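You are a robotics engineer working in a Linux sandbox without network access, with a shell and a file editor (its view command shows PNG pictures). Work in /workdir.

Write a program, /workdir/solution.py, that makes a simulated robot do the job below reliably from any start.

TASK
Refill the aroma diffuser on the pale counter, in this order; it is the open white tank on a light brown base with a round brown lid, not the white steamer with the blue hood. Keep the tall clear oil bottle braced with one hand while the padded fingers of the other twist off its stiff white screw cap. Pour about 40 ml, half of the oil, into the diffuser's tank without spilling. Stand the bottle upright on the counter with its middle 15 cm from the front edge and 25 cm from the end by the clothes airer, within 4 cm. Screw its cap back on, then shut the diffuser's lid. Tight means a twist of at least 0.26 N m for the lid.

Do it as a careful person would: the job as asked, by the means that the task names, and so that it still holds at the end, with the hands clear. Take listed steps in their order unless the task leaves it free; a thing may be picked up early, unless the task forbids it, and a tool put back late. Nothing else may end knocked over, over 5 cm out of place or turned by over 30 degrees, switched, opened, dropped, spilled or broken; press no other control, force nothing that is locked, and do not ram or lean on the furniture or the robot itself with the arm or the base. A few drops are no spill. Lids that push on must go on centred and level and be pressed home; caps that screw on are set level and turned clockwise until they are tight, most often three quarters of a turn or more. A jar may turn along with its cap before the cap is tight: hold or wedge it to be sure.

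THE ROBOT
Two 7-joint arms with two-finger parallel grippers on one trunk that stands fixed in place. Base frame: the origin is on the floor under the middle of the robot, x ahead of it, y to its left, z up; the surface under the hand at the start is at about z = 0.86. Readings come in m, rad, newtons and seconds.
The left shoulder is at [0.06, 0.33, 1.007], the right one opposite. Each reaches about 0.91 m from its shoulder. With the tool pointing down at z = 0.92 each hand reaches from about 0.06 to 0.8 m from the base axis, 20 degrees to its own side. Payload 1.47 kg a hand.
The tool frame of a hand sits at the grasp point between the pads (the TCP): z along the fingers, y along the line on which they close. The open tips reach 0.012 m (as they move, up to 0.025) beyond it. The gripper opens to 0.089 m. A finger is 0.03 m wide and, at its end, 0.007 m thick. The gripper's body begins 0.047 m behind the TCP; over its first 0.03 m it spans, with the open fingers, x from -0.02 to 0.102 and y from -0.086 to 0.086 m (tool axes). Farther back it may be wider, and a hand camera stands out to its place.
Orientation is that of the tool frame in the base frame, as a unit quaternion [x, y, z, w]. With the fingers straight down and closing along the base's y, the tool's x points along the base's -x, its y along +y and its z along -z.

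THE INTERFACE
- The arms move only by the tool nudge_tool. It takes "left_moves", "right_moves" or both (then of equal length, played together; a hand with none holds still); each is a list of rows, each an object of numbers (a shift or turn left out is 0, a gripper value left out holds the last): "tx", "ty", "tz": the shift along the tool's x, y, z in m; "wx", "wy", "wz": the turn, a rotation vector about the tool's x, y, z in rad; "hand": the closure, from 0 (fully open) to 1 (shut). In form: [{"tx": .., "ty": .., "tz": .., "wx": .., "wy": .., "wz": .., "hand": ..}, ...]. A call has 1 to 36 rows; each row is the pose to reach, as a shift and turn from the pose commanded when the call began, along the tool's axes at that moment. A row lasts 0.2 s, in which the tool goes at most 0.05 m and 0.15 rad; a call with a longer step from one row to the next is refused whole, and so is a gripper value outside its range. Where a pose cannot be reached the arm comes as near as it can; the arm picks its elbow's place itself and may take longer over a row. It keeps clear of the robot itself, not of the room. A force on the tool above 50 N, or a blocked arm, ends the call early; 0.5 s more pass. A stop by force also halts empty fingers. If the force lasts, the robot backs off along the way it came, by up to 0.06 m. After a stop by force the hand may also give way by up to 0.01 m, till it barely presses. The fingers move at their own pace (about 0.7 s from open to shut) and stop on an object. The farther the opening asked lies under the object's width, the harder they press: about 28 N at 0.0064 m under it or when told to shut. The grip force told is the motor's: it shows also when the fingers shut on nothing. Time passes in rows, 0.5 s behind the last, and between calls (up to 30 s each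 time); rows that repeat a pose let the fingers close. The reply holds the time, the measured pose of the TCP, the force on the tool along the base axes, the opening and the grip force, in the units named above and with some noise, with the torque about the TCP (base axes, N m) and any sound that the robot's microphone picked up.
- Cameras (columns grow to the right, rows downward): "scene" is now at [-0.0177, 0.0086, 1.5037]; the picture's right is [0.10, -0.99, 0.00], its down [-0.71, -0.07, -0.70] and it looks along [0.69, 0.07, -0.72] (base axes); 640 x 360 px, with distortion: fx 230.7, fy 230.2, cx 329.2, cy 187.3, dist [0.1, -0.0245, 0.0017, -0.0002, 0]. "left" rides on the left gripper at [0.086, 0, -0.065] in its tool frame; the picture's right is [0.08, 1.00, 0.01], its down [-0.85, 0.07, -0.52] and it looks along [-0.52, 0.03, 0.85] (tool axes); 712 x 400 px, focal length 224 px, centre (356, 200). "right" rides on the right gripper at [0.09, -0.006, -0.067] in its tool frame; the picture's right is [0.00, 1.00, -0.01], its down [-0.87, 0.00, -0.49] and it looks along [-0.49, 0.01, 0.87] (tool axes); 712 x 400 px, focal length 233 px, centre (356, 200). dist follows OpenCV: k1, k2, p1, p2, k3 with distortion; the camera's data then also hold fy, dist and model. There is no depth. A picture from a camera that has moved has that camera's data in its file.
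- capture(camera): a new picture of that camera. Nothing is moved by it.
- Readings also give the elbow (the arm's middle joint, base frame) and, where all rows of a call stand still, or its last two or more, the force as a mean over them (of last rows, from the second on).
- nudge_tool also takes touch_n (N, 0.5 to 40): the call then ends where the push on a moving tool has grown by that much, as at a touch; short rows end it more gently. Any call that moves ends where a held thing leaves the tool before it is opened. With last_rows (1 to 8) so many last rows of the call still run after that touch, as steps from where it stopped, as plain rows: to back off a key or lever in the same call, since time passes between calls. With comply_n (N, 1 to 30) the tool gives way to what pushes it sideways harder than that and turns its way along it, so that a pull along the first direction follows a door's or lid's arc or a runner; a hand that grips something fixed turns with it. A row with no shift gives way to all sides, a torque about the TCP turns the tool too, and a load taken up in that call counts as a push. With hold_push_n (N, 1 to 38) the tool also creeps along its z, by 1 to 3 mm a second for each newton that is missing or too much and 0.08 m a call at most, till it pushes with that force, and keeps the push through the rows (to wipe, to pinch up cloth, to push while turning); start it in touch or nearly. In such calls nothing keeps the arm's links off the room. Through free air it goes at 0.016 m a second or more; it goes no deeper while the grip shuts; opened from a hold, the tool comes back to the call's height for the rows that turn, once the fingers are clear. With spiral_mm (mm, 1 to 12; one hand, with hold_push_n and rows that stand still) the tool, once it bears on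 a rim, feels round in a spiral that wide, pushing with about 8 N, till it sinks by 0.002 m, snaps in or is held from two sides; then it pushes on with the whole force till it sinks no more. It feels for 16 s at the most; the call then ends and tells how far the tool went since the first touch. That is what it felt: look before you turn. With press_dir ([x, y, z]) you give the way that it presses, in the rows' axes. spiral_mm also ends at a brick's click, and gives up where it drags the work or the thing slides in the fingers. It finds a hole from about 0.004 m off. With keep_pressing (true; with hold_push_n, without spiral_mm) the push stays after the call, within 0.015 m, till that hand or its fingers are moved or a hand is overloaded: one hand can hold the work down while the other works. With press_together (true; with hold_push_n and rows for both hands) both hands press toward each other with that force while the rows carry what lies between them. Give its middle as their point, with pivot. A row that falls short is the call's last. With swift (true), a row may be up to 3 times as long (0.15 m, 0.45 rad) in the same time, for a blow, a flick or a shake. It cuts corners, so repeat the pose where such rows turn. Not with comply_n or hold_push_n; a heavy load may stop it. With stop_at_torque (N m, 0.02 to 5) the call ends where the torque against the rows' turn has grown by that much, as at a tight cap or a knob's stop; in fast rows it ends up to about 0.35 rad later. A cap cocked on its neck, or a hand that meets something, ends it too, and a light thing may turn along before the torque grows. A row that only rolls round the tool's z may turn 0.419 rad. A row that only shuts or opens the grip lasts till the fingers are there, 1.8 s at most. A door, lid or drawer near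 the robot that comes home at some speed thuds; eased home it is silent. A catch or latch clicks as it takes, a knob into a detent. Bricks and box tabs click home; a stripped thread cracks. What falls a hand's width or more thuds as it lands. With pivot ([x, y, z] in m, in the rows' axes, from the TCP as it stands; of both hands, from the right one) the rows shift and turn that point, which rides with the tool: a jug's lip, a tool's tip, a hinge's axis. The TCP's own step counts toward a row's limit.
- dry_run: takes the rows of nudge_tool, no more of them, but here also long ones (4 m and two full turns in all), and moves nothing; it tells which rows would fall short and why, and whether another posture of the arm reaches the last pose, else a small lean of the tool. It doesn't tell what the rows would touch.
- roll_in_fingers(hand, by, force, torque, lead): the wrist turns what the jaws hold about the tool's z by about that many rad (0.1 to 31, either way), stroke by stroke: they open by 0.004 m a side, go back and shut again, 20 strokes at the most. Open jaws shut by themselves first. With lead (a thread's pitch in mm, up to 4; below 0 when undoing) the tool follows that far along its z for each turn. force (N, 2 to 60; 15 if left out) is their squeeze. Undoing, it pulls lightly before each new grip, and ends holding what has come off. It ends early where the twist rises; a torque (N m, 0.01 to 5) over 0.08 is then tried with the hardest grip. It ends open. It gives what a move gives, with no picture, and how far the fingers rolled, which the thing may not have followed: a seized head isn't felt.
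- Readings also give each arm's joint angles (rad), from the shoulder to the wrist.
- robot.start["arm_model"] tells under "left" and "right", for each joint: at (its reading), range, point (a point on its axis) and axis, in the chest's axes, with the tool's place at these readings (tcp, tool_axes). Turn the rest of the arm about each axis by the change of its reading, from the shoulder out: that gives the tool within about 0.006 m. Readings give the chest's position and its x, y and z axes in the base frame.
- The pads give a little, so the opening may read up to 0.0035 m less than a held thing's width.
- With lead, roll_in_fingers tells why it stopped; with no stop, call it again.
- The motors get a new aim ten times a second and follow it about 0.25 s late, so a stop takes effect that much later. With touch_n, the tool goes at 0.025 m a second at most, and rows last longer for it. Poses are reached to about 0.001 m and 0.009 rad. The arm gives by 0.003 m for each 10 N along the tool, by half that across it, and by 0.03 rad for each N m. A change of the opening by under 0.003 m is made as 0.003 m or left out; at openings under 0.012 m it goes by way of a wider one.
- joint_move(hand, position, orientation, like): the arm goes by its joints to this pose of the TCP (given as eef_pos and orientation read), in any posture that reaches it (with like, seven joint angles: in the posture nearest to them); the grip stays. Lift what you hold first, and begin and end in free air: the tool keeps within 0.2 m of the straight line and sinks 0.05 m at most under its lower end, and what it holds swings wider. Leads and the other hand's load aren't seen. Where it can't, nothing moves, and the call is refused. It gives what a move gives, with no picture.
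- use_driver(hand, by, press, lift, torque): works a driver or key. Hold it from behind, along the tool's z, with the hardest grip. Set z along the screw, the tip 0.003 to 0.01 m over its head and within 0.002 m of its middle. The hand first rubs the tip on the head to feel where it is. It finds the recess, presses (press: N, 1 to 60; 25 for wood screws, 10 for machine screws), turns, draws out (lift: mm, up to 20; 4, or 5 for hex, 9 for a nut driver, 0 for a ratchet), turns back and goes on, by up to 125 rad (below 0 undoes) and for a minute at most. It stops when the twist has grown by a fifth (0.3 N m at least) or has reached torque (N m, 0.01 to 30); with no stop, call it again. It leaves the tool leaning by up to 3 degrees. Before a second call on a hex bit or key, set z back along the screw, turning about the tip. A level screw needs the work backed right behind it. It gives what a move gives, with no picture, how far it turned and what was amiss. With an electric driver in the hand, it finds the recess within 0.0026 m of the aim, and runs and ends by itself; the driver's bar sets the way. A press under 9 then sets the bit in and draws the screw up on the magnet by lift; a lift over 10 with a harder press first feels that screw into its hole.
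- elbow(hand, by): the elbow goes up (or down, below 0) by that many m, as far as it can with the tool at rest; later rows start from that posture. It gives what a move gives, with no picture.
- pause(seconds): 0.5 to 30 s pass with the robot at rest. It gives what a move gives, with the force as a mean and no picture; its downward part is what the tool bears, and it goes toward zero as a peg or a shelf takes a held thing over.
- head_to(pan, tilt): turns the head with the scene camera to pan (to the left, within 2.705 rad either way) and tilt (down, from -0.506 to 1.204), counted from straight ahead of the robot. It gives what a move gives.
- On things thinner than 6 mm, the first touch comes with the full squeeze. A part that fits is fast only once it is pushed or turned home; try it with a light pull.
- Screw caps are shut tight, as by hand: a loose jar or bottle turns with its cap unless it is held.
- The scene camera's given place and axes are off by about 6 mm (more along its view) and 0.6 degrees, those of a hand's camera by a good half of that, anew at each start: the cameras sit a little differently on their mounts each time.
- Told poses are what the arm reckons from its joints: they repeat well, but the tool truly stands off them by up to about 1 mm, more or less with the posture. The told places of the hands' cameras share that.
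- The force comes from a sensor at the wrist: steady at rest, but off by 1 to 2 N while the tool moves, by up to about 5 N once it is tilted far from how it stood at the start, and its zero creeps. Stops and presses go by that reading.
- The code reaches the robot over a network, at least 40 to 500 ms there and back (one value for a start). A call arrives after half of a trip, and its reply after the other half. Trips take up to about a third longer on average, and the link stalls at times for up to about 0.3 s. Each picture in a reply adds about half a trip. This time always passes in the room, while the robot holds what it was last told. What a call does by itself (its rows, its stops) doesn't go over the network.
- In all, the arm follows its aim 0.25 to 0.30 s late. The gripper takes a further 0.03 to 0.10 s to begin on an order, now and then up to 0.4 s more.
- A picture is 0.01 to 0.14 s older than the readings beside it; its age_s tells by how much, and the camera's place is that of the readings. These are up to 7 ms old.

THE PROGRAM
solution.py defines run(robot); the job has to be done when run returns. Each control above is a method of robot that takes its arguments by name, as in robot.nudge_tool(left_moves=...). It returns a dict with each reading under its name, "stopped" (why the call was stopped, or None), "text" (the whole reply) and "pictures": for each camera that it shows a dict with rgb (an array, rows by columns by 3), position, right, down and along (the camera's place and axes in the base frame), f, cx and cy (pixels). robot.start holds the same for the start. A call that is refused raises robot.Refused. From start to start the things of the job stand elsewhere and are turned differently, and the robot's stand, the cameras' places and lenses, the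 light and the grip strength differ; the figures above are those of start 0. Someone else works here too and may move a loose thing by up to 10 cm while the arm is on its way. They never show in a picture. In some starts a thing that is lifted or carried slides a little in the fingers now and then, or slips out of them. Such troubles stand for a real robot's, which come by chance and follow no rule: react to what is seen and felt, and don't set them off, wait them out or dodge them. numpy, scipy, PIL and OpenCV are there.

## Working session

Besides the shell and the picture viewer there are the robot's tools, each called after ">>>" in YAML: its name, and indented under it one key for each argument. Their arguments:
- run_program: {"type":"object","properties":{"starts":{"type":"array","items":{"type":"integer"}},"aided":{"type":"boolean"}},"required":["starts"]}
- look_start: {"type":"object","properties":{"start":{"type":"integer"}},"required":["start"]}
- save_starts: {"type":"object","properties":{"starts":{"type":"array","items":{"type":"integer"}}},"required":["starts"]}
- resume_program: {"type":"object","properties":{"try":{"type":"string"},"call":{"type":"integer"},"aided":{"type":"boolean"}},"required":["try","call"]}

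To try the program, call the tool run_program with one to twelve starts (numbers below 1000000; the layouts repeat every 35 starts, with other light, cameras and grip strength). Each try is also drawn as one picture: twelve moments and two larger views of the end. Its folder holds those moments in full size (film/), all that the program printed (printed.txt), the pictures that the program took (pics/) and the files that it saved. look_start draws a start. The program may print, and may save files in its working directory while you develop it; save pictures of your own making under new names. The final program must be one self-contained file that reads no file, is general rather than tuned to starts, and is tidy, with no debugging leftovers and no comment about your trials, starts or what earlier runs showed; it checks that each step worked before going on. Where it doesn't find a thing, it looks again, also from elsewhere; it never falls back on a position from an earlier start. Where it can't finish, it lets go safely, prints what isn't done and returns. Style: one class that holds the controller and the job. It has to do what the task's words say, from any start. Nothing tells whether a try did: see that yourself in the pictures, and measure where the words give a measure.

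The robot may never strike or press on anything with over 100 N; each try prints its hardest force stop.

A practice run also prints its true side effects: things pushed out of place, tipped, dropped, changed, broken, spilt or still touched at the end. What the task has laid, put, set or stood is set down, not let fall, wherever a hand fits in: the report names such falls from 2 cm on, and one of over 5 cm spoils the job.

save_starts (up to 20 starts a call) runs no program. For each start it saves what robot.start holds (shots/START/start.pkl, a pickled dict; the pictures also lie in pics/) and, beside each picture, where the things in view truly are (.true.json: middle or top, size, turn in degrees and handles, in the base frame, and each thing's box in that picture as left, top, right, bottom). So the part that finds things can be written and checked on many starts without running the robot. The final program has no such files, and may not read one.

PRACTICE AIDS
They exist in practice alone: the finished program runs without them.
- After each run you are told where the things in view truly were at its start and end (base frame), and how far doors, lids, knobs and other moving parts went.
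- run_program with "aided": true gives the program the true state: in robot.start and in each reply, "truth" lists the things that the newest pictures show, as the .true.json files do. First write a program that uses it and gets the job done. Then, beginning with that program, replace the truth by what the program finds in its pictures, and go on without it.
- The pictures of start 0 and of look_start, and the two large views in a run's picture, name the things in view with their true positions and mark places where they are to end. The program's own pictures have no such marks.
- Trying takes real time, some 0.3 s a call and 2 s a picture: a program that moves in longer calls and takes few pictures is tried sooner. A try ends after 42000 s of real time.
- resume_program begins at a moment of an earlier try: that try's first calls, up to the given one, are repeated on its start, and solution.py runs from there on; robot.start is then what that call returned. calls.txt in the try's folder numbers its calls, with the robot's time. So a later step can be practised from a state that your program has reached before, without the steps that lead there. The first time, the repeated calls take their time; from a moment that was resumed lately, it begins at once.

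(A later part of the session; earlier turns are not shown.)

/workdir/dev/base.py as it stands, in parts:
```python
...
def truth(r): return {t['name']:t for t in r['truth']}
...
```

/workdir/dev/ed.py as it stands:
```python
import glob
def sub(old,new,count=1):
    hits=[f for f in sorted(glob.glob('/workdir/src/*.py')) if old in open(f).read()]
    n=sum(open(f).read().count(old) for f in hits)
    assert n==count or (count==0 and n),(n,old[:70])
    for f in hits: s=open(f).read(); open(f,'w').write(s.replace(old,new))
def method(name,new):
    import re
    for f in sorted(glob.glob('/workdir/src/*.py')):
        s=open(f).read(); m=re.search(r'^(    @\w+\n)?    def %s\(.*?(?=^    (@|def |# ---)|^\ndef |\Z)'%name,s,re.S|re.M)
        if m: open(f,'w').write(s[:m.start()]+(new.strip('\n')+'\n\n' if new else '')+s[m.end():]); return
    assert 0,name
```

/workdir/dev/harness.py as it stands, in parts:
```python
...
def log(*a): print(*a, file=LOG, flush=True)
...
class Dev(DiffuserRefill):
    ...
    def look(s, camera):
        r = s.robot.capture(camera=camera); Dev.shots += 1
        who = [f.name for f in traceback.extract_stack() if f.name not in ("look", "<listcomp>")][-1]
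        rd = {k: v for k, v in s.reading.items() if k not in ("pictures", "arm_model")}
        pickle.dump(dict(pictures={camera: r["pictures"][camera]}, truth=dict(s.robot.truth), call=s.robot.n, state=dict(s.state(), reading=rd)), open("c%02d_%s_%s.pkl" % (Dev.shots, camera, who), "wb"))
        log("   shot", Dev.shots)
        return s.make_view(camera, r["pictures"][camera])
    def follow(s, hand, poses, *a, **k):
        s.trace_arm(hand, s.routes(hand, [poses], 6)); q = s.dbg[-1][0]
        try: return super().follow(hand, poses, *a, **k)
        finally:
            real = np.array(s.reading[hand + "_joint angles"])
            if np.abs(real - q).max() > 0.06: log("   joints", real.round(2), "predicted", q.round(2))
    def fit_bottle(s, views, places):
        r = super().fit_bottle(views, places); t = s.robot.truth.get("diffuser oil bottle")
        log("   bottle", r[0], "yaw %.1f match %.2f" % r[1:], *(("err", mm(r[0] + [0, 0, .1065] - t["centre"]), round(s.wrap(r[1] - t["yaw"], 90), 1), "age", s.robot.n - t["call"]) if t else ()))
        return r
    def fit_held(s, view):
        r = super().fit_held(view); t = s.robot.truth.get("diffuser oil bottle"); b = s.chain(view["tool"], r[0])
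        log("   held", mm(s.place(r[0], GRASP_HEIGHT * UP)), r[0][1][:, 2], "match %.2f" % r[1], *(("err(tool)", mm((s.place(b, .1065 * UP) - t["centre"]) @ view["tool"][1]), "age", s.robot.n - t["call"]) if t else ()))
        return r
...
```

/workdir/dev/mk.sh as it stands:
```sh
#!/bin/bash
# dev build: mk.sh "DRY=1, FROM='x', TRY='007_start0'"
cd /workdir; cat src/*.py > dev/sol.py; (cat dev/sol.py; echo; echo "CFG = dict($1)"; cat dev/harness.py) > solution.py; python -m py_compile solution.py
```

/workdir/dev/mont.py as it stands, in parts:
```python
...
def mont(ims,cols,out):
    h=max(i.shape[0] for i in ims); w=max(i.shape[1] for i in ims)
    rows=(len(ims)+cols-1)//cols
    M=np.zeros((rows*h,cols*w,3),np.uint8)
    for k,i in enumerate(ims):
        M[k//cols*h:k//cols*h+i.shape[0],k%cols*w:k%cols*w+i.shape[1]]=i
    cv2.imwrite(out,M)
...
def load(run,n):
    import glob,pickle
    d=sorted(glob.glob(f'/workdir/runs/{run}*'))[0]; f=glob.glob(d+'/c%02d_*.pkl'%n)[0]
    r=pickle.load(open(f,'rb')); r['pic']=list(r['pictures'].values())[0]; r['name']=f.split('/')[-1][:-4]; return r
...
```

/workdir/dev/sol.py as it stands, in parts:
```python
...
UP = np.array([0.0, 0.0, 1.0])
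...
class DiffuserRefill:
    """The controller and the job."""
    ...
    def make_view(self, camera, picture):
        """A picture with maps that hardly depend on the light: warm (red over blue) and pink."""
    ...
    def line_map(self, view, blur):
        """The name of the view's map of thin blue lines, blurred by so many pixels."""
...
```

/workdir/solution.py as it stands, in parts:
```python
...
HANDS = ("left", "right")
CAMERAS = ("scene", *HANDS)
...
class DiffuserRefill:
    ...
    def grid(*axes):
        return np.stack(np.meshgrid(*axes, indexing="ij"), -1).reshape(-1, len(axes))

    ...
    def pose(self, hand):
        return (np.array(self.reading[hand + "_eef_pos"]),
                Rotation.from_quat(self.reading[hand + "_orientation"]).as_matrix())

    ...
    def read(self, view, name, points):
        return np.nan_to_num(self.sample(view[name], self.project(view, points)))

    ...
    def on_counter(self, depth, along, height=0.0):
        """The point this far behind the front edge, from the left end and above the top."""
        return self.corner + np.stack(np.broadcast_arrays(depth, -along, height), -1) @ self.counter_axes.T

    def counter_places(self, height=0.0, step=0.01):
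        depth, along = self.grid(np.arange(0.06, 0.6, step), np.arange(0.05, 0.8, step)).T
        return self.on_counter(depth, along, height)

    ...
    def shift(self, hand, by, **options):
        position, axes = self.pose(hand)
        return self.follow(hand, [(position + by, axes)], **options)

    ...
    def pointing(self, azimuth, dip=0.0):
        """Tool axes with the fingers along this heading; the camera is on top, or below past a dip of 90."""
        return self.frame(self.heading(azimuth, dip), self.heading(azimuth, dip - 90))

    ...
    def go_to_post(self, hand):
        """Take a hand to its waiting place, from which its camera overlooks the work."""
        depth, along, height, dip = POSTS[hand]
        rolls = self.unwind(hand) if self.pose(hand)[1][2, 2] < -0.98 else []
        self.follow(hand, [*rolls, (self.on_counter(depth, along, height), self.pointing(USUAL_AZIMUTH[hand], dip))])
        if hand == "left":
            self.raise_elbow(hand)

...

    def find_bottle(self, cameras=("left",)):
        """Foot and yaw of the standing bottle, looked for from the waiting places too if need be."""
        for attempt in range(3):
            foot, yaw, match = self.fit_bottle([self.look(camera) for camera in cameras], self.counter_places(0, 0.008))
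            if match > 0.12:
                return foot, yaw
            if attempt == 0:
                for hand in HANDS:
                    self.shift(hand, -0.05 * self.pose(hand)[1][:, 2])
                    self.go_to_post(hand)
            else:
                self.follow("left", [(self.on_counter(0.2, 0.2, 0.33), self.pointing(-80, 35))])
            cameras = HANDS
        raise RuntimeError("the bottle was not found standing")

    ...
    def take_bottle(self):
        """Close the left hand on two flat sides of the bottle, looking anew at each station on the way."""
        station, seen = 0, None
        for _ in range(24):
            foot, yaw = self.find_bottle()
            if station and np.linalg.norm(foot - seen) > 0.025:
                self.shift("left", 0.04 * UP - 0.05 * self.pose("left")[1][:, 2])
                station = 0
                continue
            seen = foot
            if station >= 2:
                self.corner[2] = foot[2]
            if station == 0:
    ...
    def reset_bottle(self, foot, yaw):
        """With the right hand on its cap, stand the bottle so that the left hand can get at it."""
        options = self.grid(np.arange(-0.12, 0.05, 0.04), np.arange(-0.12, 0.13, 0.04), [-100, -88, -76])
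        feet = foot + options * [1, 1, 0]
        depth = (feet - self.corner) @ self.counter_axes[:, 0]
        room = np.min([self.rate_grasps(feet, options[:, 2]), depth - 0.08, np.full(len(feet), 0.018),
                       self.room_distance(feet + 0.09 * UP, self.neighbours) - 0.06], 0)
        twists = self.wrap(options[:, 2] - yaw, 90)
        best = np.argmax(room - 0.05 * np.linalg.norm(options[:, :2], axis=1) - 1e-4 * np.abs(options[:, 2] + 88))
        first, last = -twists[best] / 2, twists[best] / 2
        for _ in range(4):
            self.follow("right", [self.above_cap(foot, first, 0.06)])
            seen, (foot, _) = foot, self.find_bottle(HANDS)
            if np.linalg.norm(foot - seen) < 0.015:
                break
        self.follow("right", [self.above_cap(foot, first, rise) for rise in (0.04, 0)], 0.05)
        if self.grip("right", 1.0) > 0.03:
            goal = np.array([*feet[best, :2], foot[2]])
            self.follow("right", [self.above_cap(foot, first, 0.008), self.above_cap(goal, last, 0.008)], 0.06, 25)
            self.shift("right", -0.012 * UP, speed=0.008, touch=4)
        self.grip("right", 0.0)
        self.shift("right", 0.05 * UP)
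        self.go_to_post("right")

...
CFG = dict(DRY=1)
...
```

```bash
cd /workdir/dev && python - <<'E'
from mont import *
r=load('006_start2',1); print(type(r.get('truth')), str(r.get('truth'))[:300])
E
```

```text
<class 'list'> [{'name': 'diffuser oil bottle', 'centre': [0.481, 0.069, 0.976], 'size': [0.076, 0.076, 0.213], 'yaw': -76.0, 'tilt': 0, 'foot_top_z': [0.869, 1.082]}, {'name': 'aroma diffuser', 'centre': [0.681, 0.145, 0.927], 'size': [0.13, 0.13, 0.115], 'yaw': -63.0, 'tilt': 0, 'foot_top_z': [0.869, 0.984]}, {'
```

>>> run_program:
  starts: [2,0]
  aided: true

```text
start 2: the program ran to its end; ended at 187 s after 73 calls; force stops 0; side effects: none; picture: runs/007_start2/film.png
truly, at the start (base frame, m): diffuser oil bottle middle [0.481, 0.069, 0.976], turned -76.0 degrees; aroma diffuser middle [0.681, 0.145, 0.927], turned -63.0 degrees; grooming counter middle [0.677, -0.951, 0.852], turned 97.0 degrees; aroma diffuser hood middle [0.755, 0.183, 1.04], turned to 95.0 degrees (shut 0.0, open 95.0); lid middle [0.481, 0.069, 1.071], turned -76.0 degrees; face steamer hood middle [0.643, -0.17, 1.04], turned to -0.0 degrees (shut 0.0, open 95.0); face steamer switch middle [0.575, -0.186, 0.895], slid to 0.0 (shut 0.0, open 0.014); nail polish bottle middle [0.393, -0.31, 0.905], turned -118.0 degrees; face steamer middle [0.643, -0.17, 0.927], turned -83.0 degrees; aroma diffuser switch middle [0.623, 0.107, 0.895], slid to 0.0 (shut 0.0, open 0.014)
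truly, at the end (base frame, m): diffuser oil bottle middle [0.381, 0.176, 0.976], turned -86.0 degrees; aroma diffuser middle [0.681, 0.145, 0.927], turned -63.0 degrees; grooming counter middle [0.677, -0.951, 0.852], turned 97.0 degrees; aroma diffuser hood middle [0.68, 0.145, 1.008], turned to -0.0 degrees (shut 0.0, open 95.0); lid middle [0.381, 0.176, 1.071], turned -167.0 degrees; face steamer hood middle [0.643, -0.17, 1.04], turned to -0.0 degrees (shut 0.0, open 95.0); comb middle [0.499, 0.275, 0.871], turned -174.0 degrees; nail polish bottle middle [0.393, -0.31, 0.905], turned -118.0 degrees; face steamer switch middle [0.575, -0.186, 0.895], slid to 0.0 (shut 0.0, open 0.014); white hand cream pump bottle pump middle [0.691, 0.329, 1.037], slid to -0.0 (shut 0.0, open 0.014); face steamer middle [0.643, -0.17, 0.927], turned -83.0 degrees; nail tip holder middle [0.507, -0.389, 0.878], turned -96.0 degrees; hand cream pump bottle middle [0.697, 0.328, 0.94], turned -98.0 degrees; aroma diffuser switch middle [0.623, 0.107, 0.895], slid to 0.0 (shut 0.0, open 0.014); nail tip holder middle [0.432, -0.427, 0.878], turned -75.0 degrees; nail lamp timer button middle [0.623, -0.505, 0.959], slid to -0.0 (shut 0.0, open 0.003)
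truly, parts that move: aroma diffuser hood turns from 0 (shut) to 95 (open) degrees: 95 at the start, -0 to 95 on the way, -0 at the end; face steamer hood turns from 0 (shut) to 95 (open) degrees: -0 at the start, -0 to -0 on the way, -0 at the end; face steamer switch slides from 0 (shut) to 14 (open) mm: 0 at the start, 0 to 0 on the way, 0 at the end; aroma diffuser switch slides from 0 (shut) to 14 (open) mm: 0 at the start, 0 to 0 on the way, 0 at the end; nail lamp timer button slides from 0 (shut) to 3 (open) mm: -0 at the start, -0 to -0 on the way, -0 at the end; white hand cream pump bottle pump slides from 0 (shut) to 14 (open) mm: -0 at the start, -0 to -0 on the way, -0 at the end
calls 73 t 187.0

start 0: the program ran to its end; ended at 479 s after 348 calls; force stops 0; side effects: none; picture: runs/007_start0/film.png
truly, at the start (base frame, m): diffuser oil bottle middle [0.439, -0.106, 0.966], turned -132.0 degrees; aroma diffuser middle [0.652, 0.004, 0.917], turned -121.0 degrees; grooming counter middle [0.472, -1.087, 0.842], turned 88.0 degrees; aroma diffuser hood middle [0.72, -0.037, 1.032], turned to 90.2 degrees (shut 0.0, open 95.0); lid middle [0.439, -0.106, 1.061], turned -132.0 degrees; face steamer hood middle [0.559, -0.31, 1.03], turned to -0.0 degrees (shut 0.0, open 95.0); day cream pump bottle middle [0.679, 0.073, 1.463], turned -107.0 degrees; face toner bottle middle [0.673, 0.152, 1.474], turned -97.0 degrees; face steamer switch middle [0.49, -0.315, 0.886], slid to 0.0 (shut 0.0, open 0.014); comb middle [0.421, 0.204, 0.862], turned 132.0 degrees; nail polish bottle middle [0.296, -0.41, 0.896], turned -60.0 degrees; face steamer middle [0.56, -0.31, 0.917], turned -92.0 degrees
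truly, at the end (base frame, m): diffuser oil bottle middle [0.442, -0.118, 0.966], turned -91.0 degrees; aroma diffuser middle [0.652, 0.004, 0.917], turned -121.0 degrees; grooming counter middle [0.472, -1.087, 0.842], turned 88.0 degrees; aroma diffuser hood middle [0.72, -0.037, 1.032], turned to 90.2 degrees (shut 0.0, open 95.0); lid middle [0.442, -0.118, 1.061], turned -91.0 degrees; comb middle [0.421, 0.204, 0.862], turned 132.0 degrees; face steamer hood middle [0.559, -0.31, 1.03], turned to -0.0 degrees (shut 0.0, open 95.0); white hand cream pump bottle pump middle [0.69, 0.161, 1.027], slid to -0.0 (shut 0.0, open 0.014); hand cream pump bottle middle [0.696, 0.161, 0.931], turned -84.0 degrees; nail polish bottle middle [0.296, -0.41, 0.896], turned -60.0 degrees; face steamer switch middle [0.49, -0.315, 0.886], slid to 0.0 (shut 0.0, open 0.014); face steamer middle [0.56, -0.31, 0.917], turned -92.0 degrees; nail tip holder middle [0.397, -0.53, 0.869], turned -111.0 degrees; nail tip holder middle [0.312, -0.531, 0.869], turned -84.0 degrees; aroma diffuser plug middle [0.814, -0.059, 1.03], turned -92.0 degrees; aroma diffuser cord middle [0.789, -0.039, 0.895]
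truly, parts that move: aroma diffuser hood turns from 0 (shut) to 95 (open) degrees: 90.2 at the start, 90.2 to 90.2 on the way, 90.2 at the end; face steamer hood turns from 0 (shut) to 95 (open) degrees: -0 at the start, -0 to -0 on the way, -0 at the end; face steamer switch slides from 0 (shut) to 14 (open) mm: 0 at the start, 0 to 0 on the way, 0 at the end; nail lamp timer button slides from 0 (shut) to 3 (open) mm: -0 at the start, -0 to -0 on the way, -0 at the end; white hand cream pump bottle pump slides from 0 (shut) to 14 (open) mm: -0 at the start, -0 to -0 on the way, -0 at the end; wax warmer dial turns from 0 (shut) to 120 (open) degrees: 0 at the start, 0 to 0 on the way, 0 at the end
FAILED RuntimeError('the bottle could not be taken')
calls 348 t 478.9
```

```bash
cd /workdir/runs; grep -v -e shot -e capture 007_start2/log.txt | cut -c1-210
```

```text
== survey after call 0 cpu 0
#1 t6.5 survey/go_to_post nudge_tool [28] p[ 0.45 -0.21  1.17] w88.7 F[-2.   2.8 -0.7]  
#2 t12.7 survey/go_to_post nudge_tool [28] p[0.391 0.276 1.11 ] w88.7 F[-1.3 -3.1  0.6]  
#3 t14.0 survey/go_to_post/raise_elbow elbow ['left', 0.3] p[0.391 0.276 1.11 ] w88.7 F[-0.9 -3.1  0. ]  
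   diffuser [ 0.683  0.143  0.868 24.883 90.313 -1.806 -0.068] err [1.5, -1.8, -1.9] -2.1 lid 95.0 age 0
== take_bottle after call 6 cpu 1
   bottle [0.482 0.069 0.866] yaw 13.0 match 0.30 err [1.2, -0.1, -3.6] -1.0 age 0
#8 t17.6 take_bottle nudge_tool [8] p[0.455 0.237 1.031] w88.7 F[-0.8 -3.3  0.6]  
   bottle [0.482 0.07  0.867] yaw 13.2 match 0.42 err [0.5, 0.6, -2.3] -0.8 age 0
#10 t19.9 take_bottle nudge_tool [7] p[0.453 0.19  0.972] w88.7 F[-0.6 -3.3  0.5]  
   bottle [0.482 0.07  0.868] yaw 13.0 match 0.53 err [0.5, 1.1, -1.5] -1.0 age 0
#12 t21.9 take_bottle nudge_tool [6] p[0.463 0.149 0.934] w88.7 F[-0.9 -3.4 -0.1]  
   bottle [0.481 0.07  0.868] yaw 13.4 match 0.60 err [0.2, 1.1, -1.7] -0.6 age 0
#14 t26.3 take_bottle nudge_tool [6, 8] p[0.481 0.071 0.932] w88.7 F[-0.8 -3.2  0.5]  
#15 t28.0 take_bottle/close_on_bottle/grip nudge_tool [2] p[0.481 0.071 0.933] w65.5 F[-0.9 -2.7  0.5]  
   held [-0.4, 0.1, 5.4] [ 1.     0.008 -0.01 ] match 0.64 err(tool) [-2.3, -0.3, 0.6] age 0
== unscrew_cap after call 16 cpu 2
#17 t31.4 unscrew_cap nudge_tool [13] p[0.479 0.068 1.127] w88.7 F[-0.5  0.2 -0.1]  
   joints [ 0.68  0.45  0.13  0.98 -0.05  1.71 -0.44] predicted [ 0.64  0.45  0.19  0.99 -0.08  1.71 -0.42]
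#18 t33.7 unscrew_cap nudge_tool [9] p[0.48  0.067 1.075] w88.7 F[-0.5  0.3 -0.2]  
#19 t35.3 unscrew_cap/grip nudge_tool [2] p[0.481 0.067 1.076] w37.2 F[ 2.2 -0.7  0.1]  
#20 t58.6 unscrew_cap roll_in_fingers ['right', -12, 60, -3, 2.0] p[0.483 0.066 1.084] w37.2 F[-0.1  0.3 -0.5] it has come off its thread and is still held ['fingers rolled: -5.585']
#21 t59.5 unscrew_cap/grip nudge_tool [2] p[0.483 0.066 1.084] w37.2 F[-0.1  0.2 -0.4]  
#22 t62.0 unscrew_cap/shift nudge_tool [5, 10] p[0.483 0.067 1.124] w37.2 F[-0.2  0.8 -0.1]  
#23 t69.0 unscrew_cap/go_to_post nudge_tool [32] p[ 0.449 -0.211  1.178] w37.2 F[-1.9  3.2 -0.6]  
== pour_oil after call 23 cpu 2
#24 t71.0 pour_oil/shift nudge_tool [7] p[0.482 0.072 0.963] w64.8 F[-1.1 -3.5 -1. ]  
   held [-0.9, 0.1, 5.8] [ 1.     0.007 -0.012] match 0.64 err(tool) [-2.7, 0.5, 0.4] age 0
#26 t75.3 pour_oil/carry nudge_tool [18] p[0.372 0.164 1.074] w64.5 F[-0.2 -0.5 -0.9]  
   held [-0.4, 0.2, 5.2] [ 1.     0.005 -0.002] match 0.62 err(tool) [-2.1, -0.3, 0.3] age 0
#28 t76.4 pour_oil/raise_elbow elbow ['left', 0.3] p[0.372 0.164 1.074] w64.5 F[-0.2 -0.5 -1. ]  
   diffuser [ 0.683  0.147  0.864 25.371 94.056 -1.981  0.757] err [2.2, 1.8, -5.7] -1.6 lid 95.0 age 0
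   pour plan (array([[ 15.561, -90.015,   0.042,   0.   ,   0.012,   0.001,  -0.   ,  -0.   ]]), np.float64(0.021261946631404686))
#31 t82.3 pour_oil/carry nudge_tool [22] p[0.497 0.104 1.014] w64.5 F[-0.7 -3.  -0.5]  
   held [-0.6, 0.1, 6.0] [ 1.     0.006 -0.015] match 0.62 err(tool) [-2.2, -0.1, 1.2] age 0
   diffuser [ 0.687  0.155  0.86  28.716 94.859  0.389  0.312] err [6.4, 10.1, -9.5] 1.7 lid 95.0 age 0
   (dry) tip 103.0
#34 t87.7 pour_oil/carry nudge_tool [22] p[0.373 0.164 1.073] w64.5 F[-0.1 -0.6 -0.7]  
   held [-0.3, 0.2, 5.1] [1.    0.003 0.001] match 0.62 err(tool) [-1.9, 0.4, 0.9] age 0
#36 t91.6 pour_oil/carry nudge_tool [16] p[0.373 0.168 1.068] w64.5 F[-0.6 -3.6 -0.8]  
#37 t92.6 pour_oil/raise_elbow elbow ['left', 0.3] p[0.372 0.168 1.068] w64.5 F[-0.5 -3.3 -0.8]  
== stand_bottle after call 37 cpu 4
   held [-0.6, 0.2, 5.5] [ 1.     0.006 -0.009] match 0.66 err(tool) [-1.7, 0.6, 1.0] age 0
#39 t95.2 stand_bottle/carry nudge_tool [9] p[0.381 0.178 0.945] w64.5 F[-0.8 -3.6 -0.6]  
   held [-0.7, 0.2, 5.7] [ 1.     0.004 -0.01 ] match 0.66 err(tool) [-1.8, -0.1, 1.1] age 0
#41 t96.7 stand_bottle/carry nudge_tool [4] p[0.381 0.18  0.941] w64.5 F[-1.  -3.2 -0.7]  
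#42 t99.1 stand_bottle/shift nudge_tool [19, 4] p[0.381 0.18  0.933] w64.8 F[-0.7 -3.4  0.3] stopped in row 9 (left hand): the force on the tool changed by as much as was asked; the commanded pose now lies on t
   joints [ 0.36  0.18 -0.69  2.6   1.35  1.78 -2.78] predicted [ 0.35  0.26 -0.68  2.58  1.37  1.8  -2.83]
   held [-0.8, 0.2, 5.8] [ 1.     0.005 -0.012] match 0.65 err(tool) [-2.5, -0.3, 0.6] age 0
== screw_cap_on after call 43 cpu 4
#44 t102.8 screw_cap_on nudge_tool [14] p[0.382 0.174 1.133] w37.2 F[-0.1  0.3  0. ]  
   joints [ 0.82  0.66  0.47  0.66 -0.3   1.87 -0.12] predicted [ 0.77  0.66  0.57  0.67 -0.36  1.87 -0.09]
#45 t104.6 screw_cap_on/seat_cap nudge_tool [6] p[0.383 0.175 1.111] w37.2 F[-0.3  0.4 -0.4]  
#46 t105.6 screw_cap_on/seat_cap pause [0.5]   
#47 t110.3 screw_cap_on/seat_cap nudge_tool [24, 5] p[0.383 0.174 1.079] w37.2 F[-0.4  1.2  0.5] stopped in row 20 (right hand): the force on the tool changed by as much as was asked; the commanded pose now lie
#48 t138.7 screw_cap_on roll_in_fingers ['right', 12, 60, 3, 0.42] p[0.383 0.175 1.077] w54.8 F[-0.4  0.2 -0.3] the twist at the wrist rose to the torque asked for ['fingers rolled: 4.346']
#49 t139.8 screw_cap_on/grip nudge_tool [2] p[0.383 0.175 1.077] w88.7 F[-0.4  0.2 -0.2]  
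#50 t141.4 screw_cap_on/shift nudge_tool [5] p[0.383 0.175 1.117] w88.7 F[-0.1  0.6 -0.4]  
#51 t145.8 screw_cap_on/go_to_post nudge_tool [19] p[ 0.447 -0.211  1.179] w88.7 F[-1.8  3.1 -0.2]  
   joints [ 0.41 -0.63 -0.47  2.36  0.96  1.09 -1.61] predicted [ 0.33 -0.6  -0.42  2.35  1.01  1.14 -1.64]
#52 t147.2 screw_cap_on/release_bottle/grip nudge_tool [2] p[0.381 0.18  0.932] w88.7 F[-1.  -3.1  0.2]  
#53 t150.0 screw_cap_on/release_bottle/shift nudge_tool [11] p[0.378 0.265 0.933] w88.7 F[-0.6 -3.3  0.4]  
#54 t152.4 screw_cap_on/release_bottle/go_to_post nudge_tool [9] p[0.389 0.276 1.118] w88.7 F[-0.9 -2.9 -0.1]  
#55 t153.5 screw_cap_on/release_bottle/go_to_post/raise_elbow elbow ['left', 0.3] p[0.389 0.276 1.118] w88.7 F[-1.1 -2.8  0. ]  
== shut_lid after call 55 cpu 4
   diffuser [ 0.682  0.144  0.867 26.736 90.276 -0.346  0.345] err [1.2, -0.8, -2.1] -0.3 lid 95.0 age 0
   lid plan (np.float64(0.03289720974335289), 'left') [ 0.423 -0.839 -0.342]
#59 t157.6 shut_lid nudge_tool [13] p[0.734 0.254 1.185] w88.7 F[-0.8 -3.   0.7]  
   diffuser [ 0.68   0.148  0.867 26.856 93.962 -0.007  0.589] err [-0.6, 2.8, -2.5] -0.1 lid 95.0 age 0
#62 t159.8 shut_lid/grip nudge_tool [2] p[0.733 0.255 1.185] w0.0 F[-0.9 -2.9  0.5]  
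#63 t161.4 shut_lid nudge_tool [5] p[0.765 0.21  1.146] w0.0 F[-0.6 -3.1  0.4]  
#64 t167.3 shut_lid nudge_tool [19, 6] p[0.686 0.171 1.119] w0.0 F[-0.2 -2.9  0.9]  
#65 t173.4 shut_lid nudge_tool [19, 6] p[0.614 0.135 1.03 ] w0.0 F[-0.3 -2.9  0.7]  ['heard: thud']
#66 t176.9 shut_lid nudge_tool [23, 5] p[0.612 0.133 1.016] w0.0 F[-0.8 -3.1  1.1] stopped in row 14 (left hand): the force on the tool changed by as much as was asked; the commanded pose now lies on the row's 
#67 t181.3 shut_lid nudge_tool [19] p[0.734 0.255 1.185] w0.0 F[-0.6 -3.   0.5]  
#68 t182.9 shut_lid/grip nudge_tool [2] p[0.734 0.254 1.186] w88.7 F[-0.6 -2.9  0.6]  
#69 t186.1 shut_lid/go_to_post nudge_tool [13] p[0.389 0.276 1.118] w88.7 F[-0.6 -2.9  0.2]  
#70 t187.0 shut_lid/go_to_post/raise_elbow elbow ['left', 0.3] p[0.389 0.276 1.118] w88.7 F[-0.7 -3.   0.4]  
   diffuser [ 0.682  0.145  0.868 26.354  0.36   0.451 -0.263] err [1.4, -0.1, -1.2] -0.6 lid -0.0 age 0
```

```bash
cd /workdir/runs && grep -v -e capture 007_start0/log.txt | cut -c1-200 | head -75
```

```text
== survey after call 0 cpu 0
#1 t6.5 survey/go_to_post nudge_tool [28] p[ 0.358 -0.328  1.17 ] w88.8 F[-0.5  1.5  1.1]  
#2 t12.7 survey/go_to_post nudge_tool [28] p[0.375 0.161 1.11 ] w88.8 F[0.1 0.7 0. ]  
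#3 t14.1 survey/go_to_post/raise_elbow elbow ['left', 0.3] p[0.375 0.161 1.11 ] w88.8 F[ 0.   0.2 -0.1]  
   shot 1
   shot 2
   shot 3
   diffuser [  0.649   0.005   0.862 -31.506  86.356   0.295   0.255] err [-2.6, 0.7, 2.2] -0.5 lid 90.2 age 0
== take_bottle after call 6 cpu 1
   shot 4
   bottle [ 0.442 -0.116  0.852] yaw 51.2 match 0.21 err [2.8, -10.1, -7.9] 3.2 age 0
#8 t18.8 take_bottle/reset_bottle nudge_tool [13] p[ 0.441 -0.116  1.119] w88.8 F[-0.1  0.   0.3]  
   shot 5
   shot 6
   bottle [ 0.438 -0.104  0.863] yaw 51.3 match 0.13 err [-1.3, 2.1, 3.5] 3.3 age 0
#11 t20.9 take_bottle/reset_bottle nudge_tool [4] p[ 0.438 -0.104  1.131] w88.8 F[-0.1 -0.2  0.2]  
   shot 7
   shot 8
   bottle [ 0.438 -0.104  0.862] yaw 51.3 match 0.15 err [-1.0, 2.0, 2.9] 3.3 age 0
#14 t24.1 take_bottle/reset_bottle nudge_tool [10] p[ 0.438 -0.104  1.071] w88.8 F[0.1 0.1 0.3]  
#15 t25.5 take_bottle/reset_bottle/grip nudge_tool [2] p[ 0.438 -0.104  1.071] w36.8 F[0.1 0.  0.3]  
#16 t28.6 take_bottle/reset_bottle nudge_tool [12] p[ 0.442 -0.116  1.078] w36.8 F[ 0.1  0.2 -0.6]  
#17 t30.9 take_bottle/reset_bottle/shift nudge_tool [11, 4] p[ 0.442 -0.116  1.071] w36.8 F[0.1 0.1 0.4] stopped in row 9 (right hand): the force on the tool changed by as much as was asked; the comma
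#18 t32.7 take_bottle/reset_bottle/grip nudge_tool [2] p[ 0.442 -0.116  1.071] w88.8 F[0.2 0.2 0.3]  
#19 t34.3 take_bottle/reset_bottle/shift nudge_tool [5] p[ 0.442 -0.116  1.121] w88.8 F[0.2 0.1 0.2]  
#20 t38.2 take_bottle/reset_bottle/go_to_post nudge_tool [16] p[ 0.358 -0.328  1.17 ] w88.8 F[-0.4  1.8  1. ]  
   shot 9
   bottle [ 0.443 -0.124  0.855] yaw -5.8 match 0.18 err [0.8, -6.1, -4.2] -4.8 age 0
#22 t41.2 take_bottle nudge_tool [10] p[0.444 0.046 1.02 ] w88.8 F[-0.4  0.9  0. ]  
   shot 10
   bottle [ 0.245 -0.426  0.857] yaw 72.5 match 0.29 err [-197.5, -307.6, -2.5] -16.5 age 0
#24 t43.1 take_bottle/shift nudge_tool [5] p[0.444 0.096 1.06 ] w88.8 F[-0.3  0.7  0.2]  
   shot 11
   bottle [ 0.224 -0.557  0.844] yaw 51.8 match 0.33 err [-218.2, -439.5, -15.4] -37.2 age 0
#26 t46.9 take_bottle/reset_bottle nudge_tool [13] p[ 0.224 -0.557  1.112] w88.8 F[0.3 0.1 0.3]  
   shot 12
   shot 13
   bottle [ 0.229 -0.541  0.848] yaw 55.9 match 0.16 err [-212.7, -422.8, -11.1] -33.1 age 0
#29 t48.9 take_bottle/reset_bottle nudge_tool [4] p[ 0.23  -0.541  1.116] w88.8 F[0.  0.  0.4]  
   shot 14
   shot 15
   bottle [ 0.247 -0.497  0.859] yaw 53.1 match 0.17 err [-194.9, -378.9, -0.4] -35.9 age 0
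#32 t51.1 take_bottle/reset_bottle nudge_tool [5] p[ 0.247 -0.497  1.127] w88.8 F[0.1 0.2 0.2]  
   shot 16
   shot 17
   bottle [ 0.252 -0.48   0.864] yaw 52.4 match 0.15 err [-190.0, -362.3, 4.3] -36.6 age 0
#35 t53.2 take_bottle/reset_bottle nudge_tool [4] p[ 0.252 -0.48   1.132] w88.8 F[0.  0.2 0.3]  
   shot 18
   shot 19
   bottle [ 0.227 -0.538  0.85 ] yaw 63.5 match 0.17 err [-215.4, -419.9, -9.4] -25.5 age 0
#38 t57.5 take_bottle/reset_bottle nudge_tool [15] p[ 0.227 -0.538  1.057] w88.8 F[0.  0.2 0.4]  
#39 t59.2 take_bottle/reset_bottle/grip nudge_tool [2] p[ 0.227 -0.538  1.058] w0.0 F[0.1 0.2 0.3]  
#40 t61.0 take_bottle/reset_bottle/grip nudge_tool [2] p[ 0.227 -0.538  1.058] w88.8 F[0.  0.2 0.5]  
#41 t62.7 take_bottle/reset_bottle/shift nudge_tool [5] p[ 0.226 -0.538  1.108] w88.8 F[0.1 0.3 0.1]  
#42 t66.3 take_bottle/reset_bottle/go_to_post nudge_tool [15] p[ 0.359 -0.328  1.17 ] w88.8 F[-0.7  1.7  1. ]  
   shot 20
   bottle [ 0.236 -0.52   0.853] yaw 62.8 match 0.31 err [-206.1, -402.0, -6.4] -26.2 age 0
#44 t70.0 take_bottle/reset_bottle nudge_tool [13] p[ 0.237 -0.52   1.122] w88.8 F[0.1 0.3 0.3]  
   shot 21
   shot 22
   bottle [ 0.266 -0.452  0.871] yaw -6.2 match 0.16 err [-176.2, -334.1, 11.5] -5.2 age 0
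#47 t72.5 take_bottle/reset_bottle nudge_tool [6] p[ 0.266 -0.452  1.138] w88.8 F[-0.1  0.   0.3]  
   shot 23
   shot 24
   bottle [ 0.238 -0.518  0.854] yaw 54.0 match 0.17 err [-204.1, -399.8, -6.0] -35.0 age 0
#50 t74.9 take_bottle/reset_bottle nudge_tool [6] p[ 0.237 -0.518  1.122] w88.8 F[0.  0.2 0.2]  
   shot 25
   shot 26
   bottle [ 0.267 -0.453  0.87 ] yaw 2.3 match 0.16 err [-175.1, -334.8, 10.1] 3.3 age 0
#53 t77.3 take_bottle/reset_bottle nudge_tool [6] p[ 0.267 -0.452  1.137] w88.8 F[-0.1 -0.1  0.3]  
   shot 27
   shot 28
   bottle [ 0.236 -0.52   0.854] yaw 56.3 match 0.16 err [-206.1, -401.5, -5.6] -32.7 age 0
#56 t81.8 take_bottle/reset_bottle nudge_tool [16] p[ 0.236 -0.52   1.062] w88.8 F[0.  0.  0.5]  
#57 t83.4 take_bottle/reset_bottle/grip nudge_tool [2] p[ 0.236 -0.52   1.062] w0.0 F[ 0.  -0.1  0.5]  
```

View /workdir/runs/007_start2/film.png

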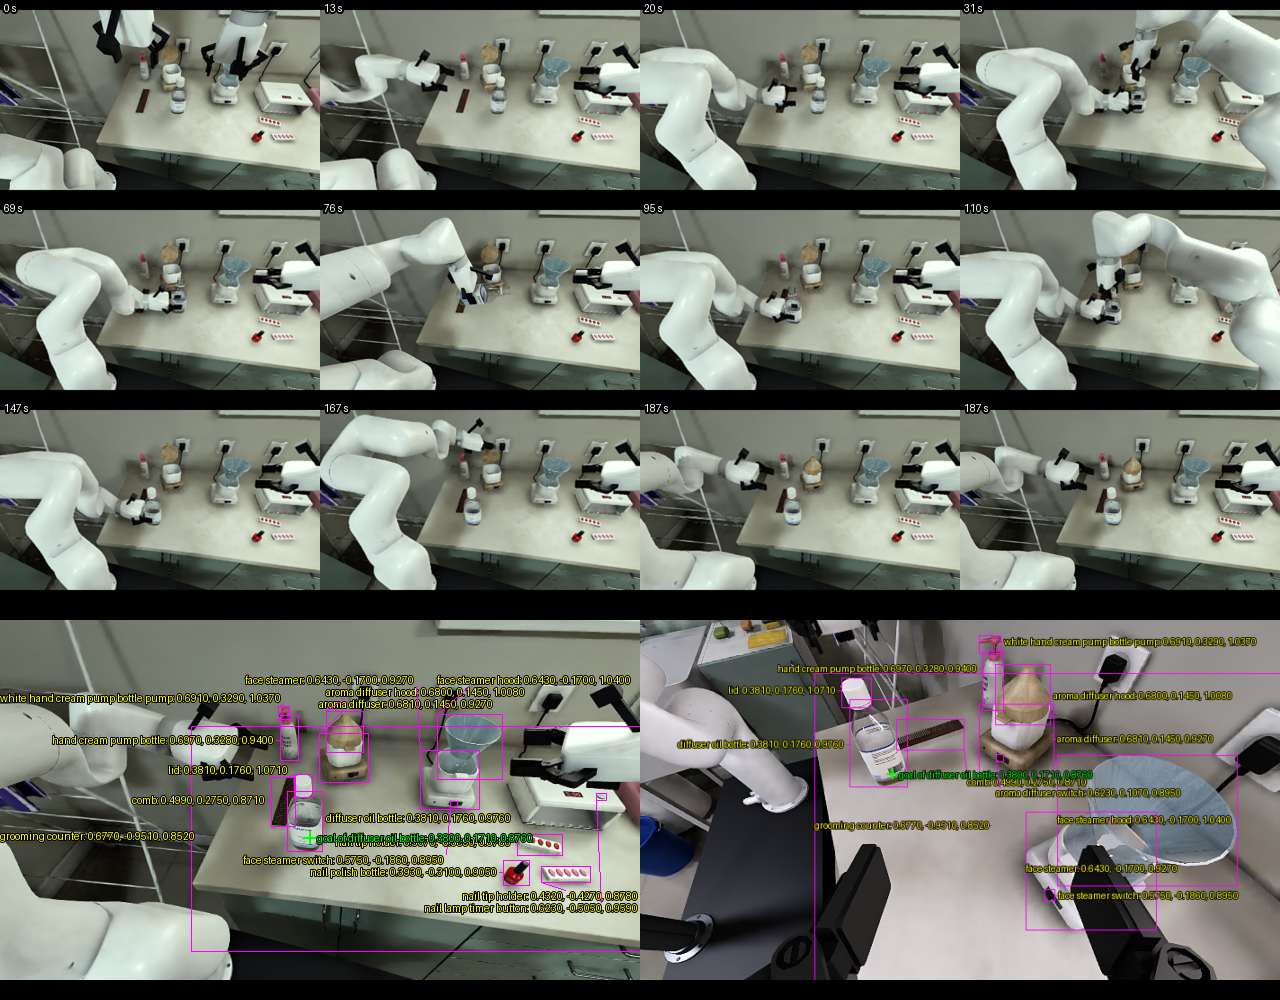

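```bash
cd /workdir/dev && cat > rj.py <<'E'
from mont import *; import sol,types,pickle,glob,os
np.set_printoptions(precision=3,suppress=True,linewidth=200); UP=np.array([0,0,1.])
def rj(run,n):
    """job state, view and truth at shot n of a run"""
    d=sorted(glob.glob(f'/workdir/runs/{run}*'))[0]; r=load(run,n)
    J=sol.DiffuserRefill(types.SimpleNamespace(start=pickle.load(open(d+'/start.pkl','rb')))); J.__dict__.update(r['state'])
    (c,p),=r['pictures'].items(); return J,J.make_view(c,p),r['truth']
def shots(run,pat=''):
    d=sorted(glob.glob(f'/workdir/runs/{run}*'))[0]
    return sorted(int(os.path.basename(f).split('_')[0][1:]) for f in glob.glob(d+'/c[0-9]*%s*.pkl'%pat))
def gray(m,lo,hi): return cv2.cvtColor(np.clip((m-lo)/(hi-lo)*255,0,255).astype(np.uint8),cv2.COLOR_GRAY2BGR)
def dots(im,u,c=(0,0,255),fx=1,o=(0,0),r=1):
    for p in (u.reshape(-1,2)-o+.5)*fx-.5:
        if np.all(np.abs(p)<5000): cv2.circle(im,tuple(int(round(x)) for x in p),r,c,-1)
    return im
E
python - <<'E'
from rj import *
ims=[]
for n in (4,10,11):
    J,v,T=rj('007_start0',n); ims+=[v['rgb'][:,:,::-1],gray(v[J.line_map(v,1)],-.5,1)]
mont(ims,2,'/workdir/view/a.jpg')
E
```

```text
(no output)
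```

View /workdir/view/a.jpg

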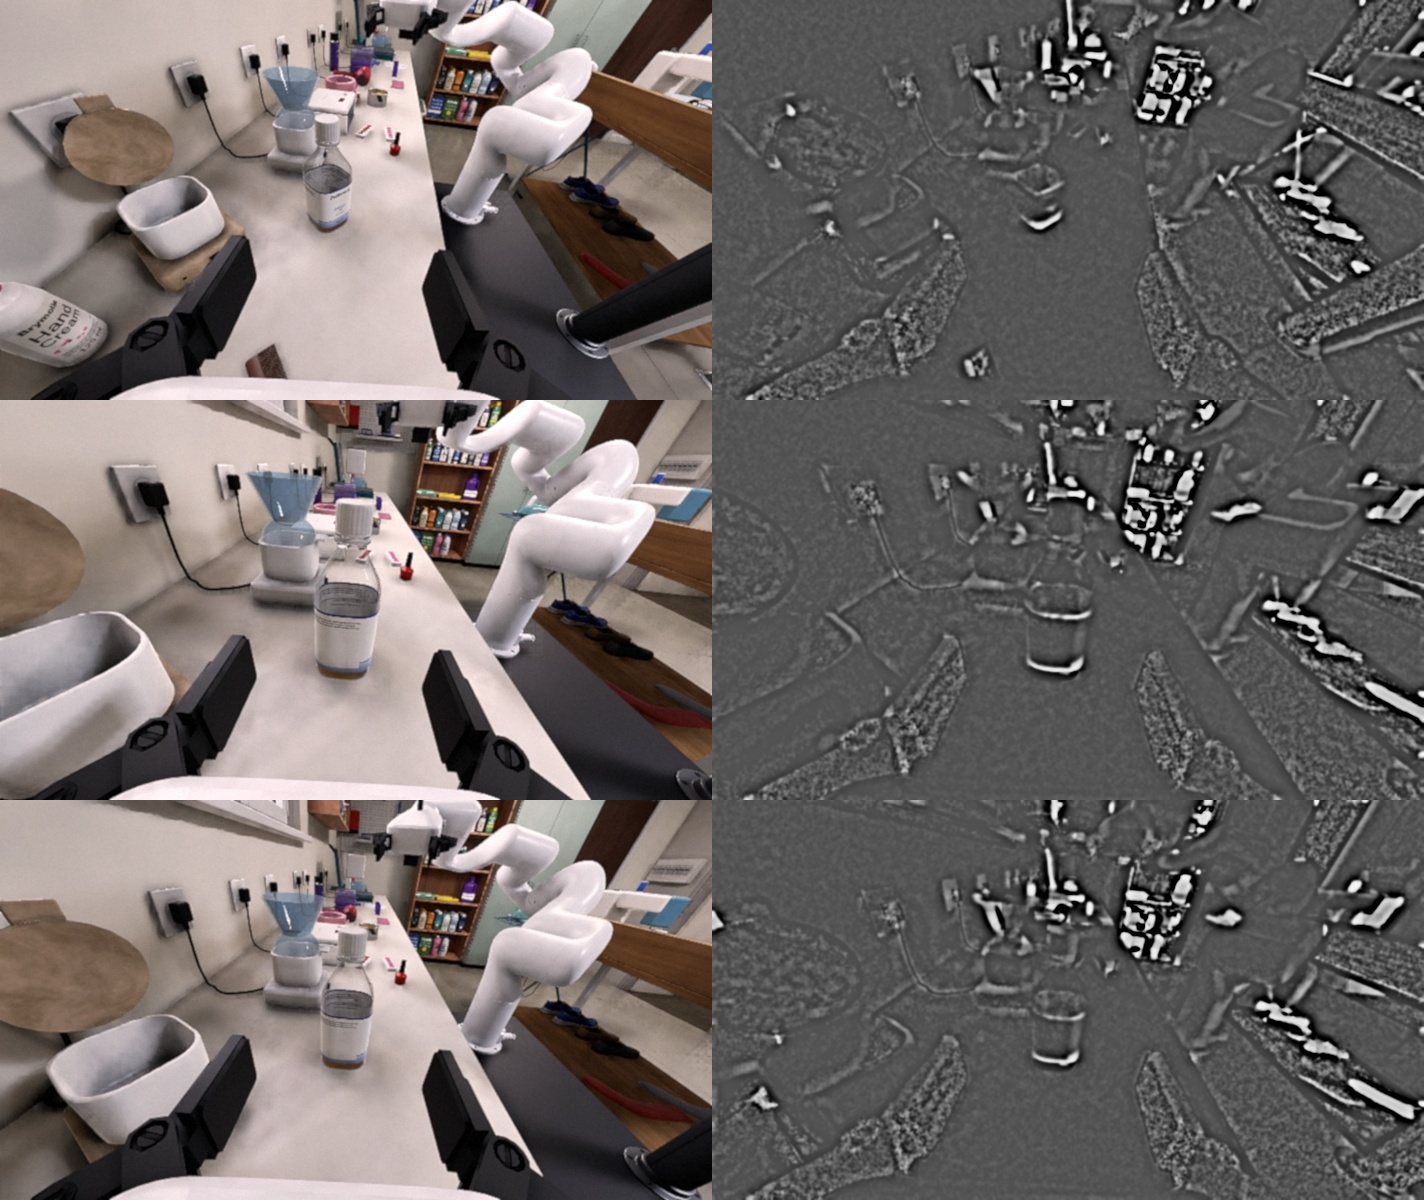

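```bash
cd /workdir/dev && python - <<'E'
from ed import *
method('find_bottle','''
    def find_bottle(self):
        """Foot and yaw of the standing bottle, looked for from the waiting places too if need be."""
        for attempt in range(3):
            views = [self.look(camera) for camera in CAMERAS]
            foot, yaw, match = self.fit_bottle(views, self.counter_places(0, 0.008))
            if np.linalg.norm(views[1]["position"] - foot) < 0.36:
                foot, yaw, match = self.fit_bottle(views[1:2], foot + self.grid(*[np.arange(-0.02, 0.021, 0.005)] * 2, [0]))
            if match > 0.1:
                return foot, yaw
            if attempt == 0:
                for hand in HANDS:
                    self.shift(hand, -0.05 * self.pose(hand)[1][:, 2])
                    self.go_to_post(hand)
            else:
                self.follow("left", [(self.on_counter(0.2, 0.2, 0.33), self.pointing(-80, 35))])
        raise RuntimeError("the bottle was not found standing")
''')
sub('self.find_bottle(HANDS)','self.find_bottle()')
s=open('harness.py').read()
s=s.replace('''if t else ()))
        return r
    def fit_held''','''if t else ()))
        if CFG.get("TRUE") and t and t["call"] > s.robot.n - 3 and (np.linalg.norm(r[0] + [0, 0, .1065] - t["centre"]) > .02 or r[2] <= .1):
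            log("   OVERRIDE"); return np.array(t["centre"]) - [0, 0, .1065], t["yaw"], 1.0
        return r
    def fit_held''')
open('harness.py','w').write(s)
E
./mk.sh "DRY=1,TRUE=1"
```

```text
(no output)
```

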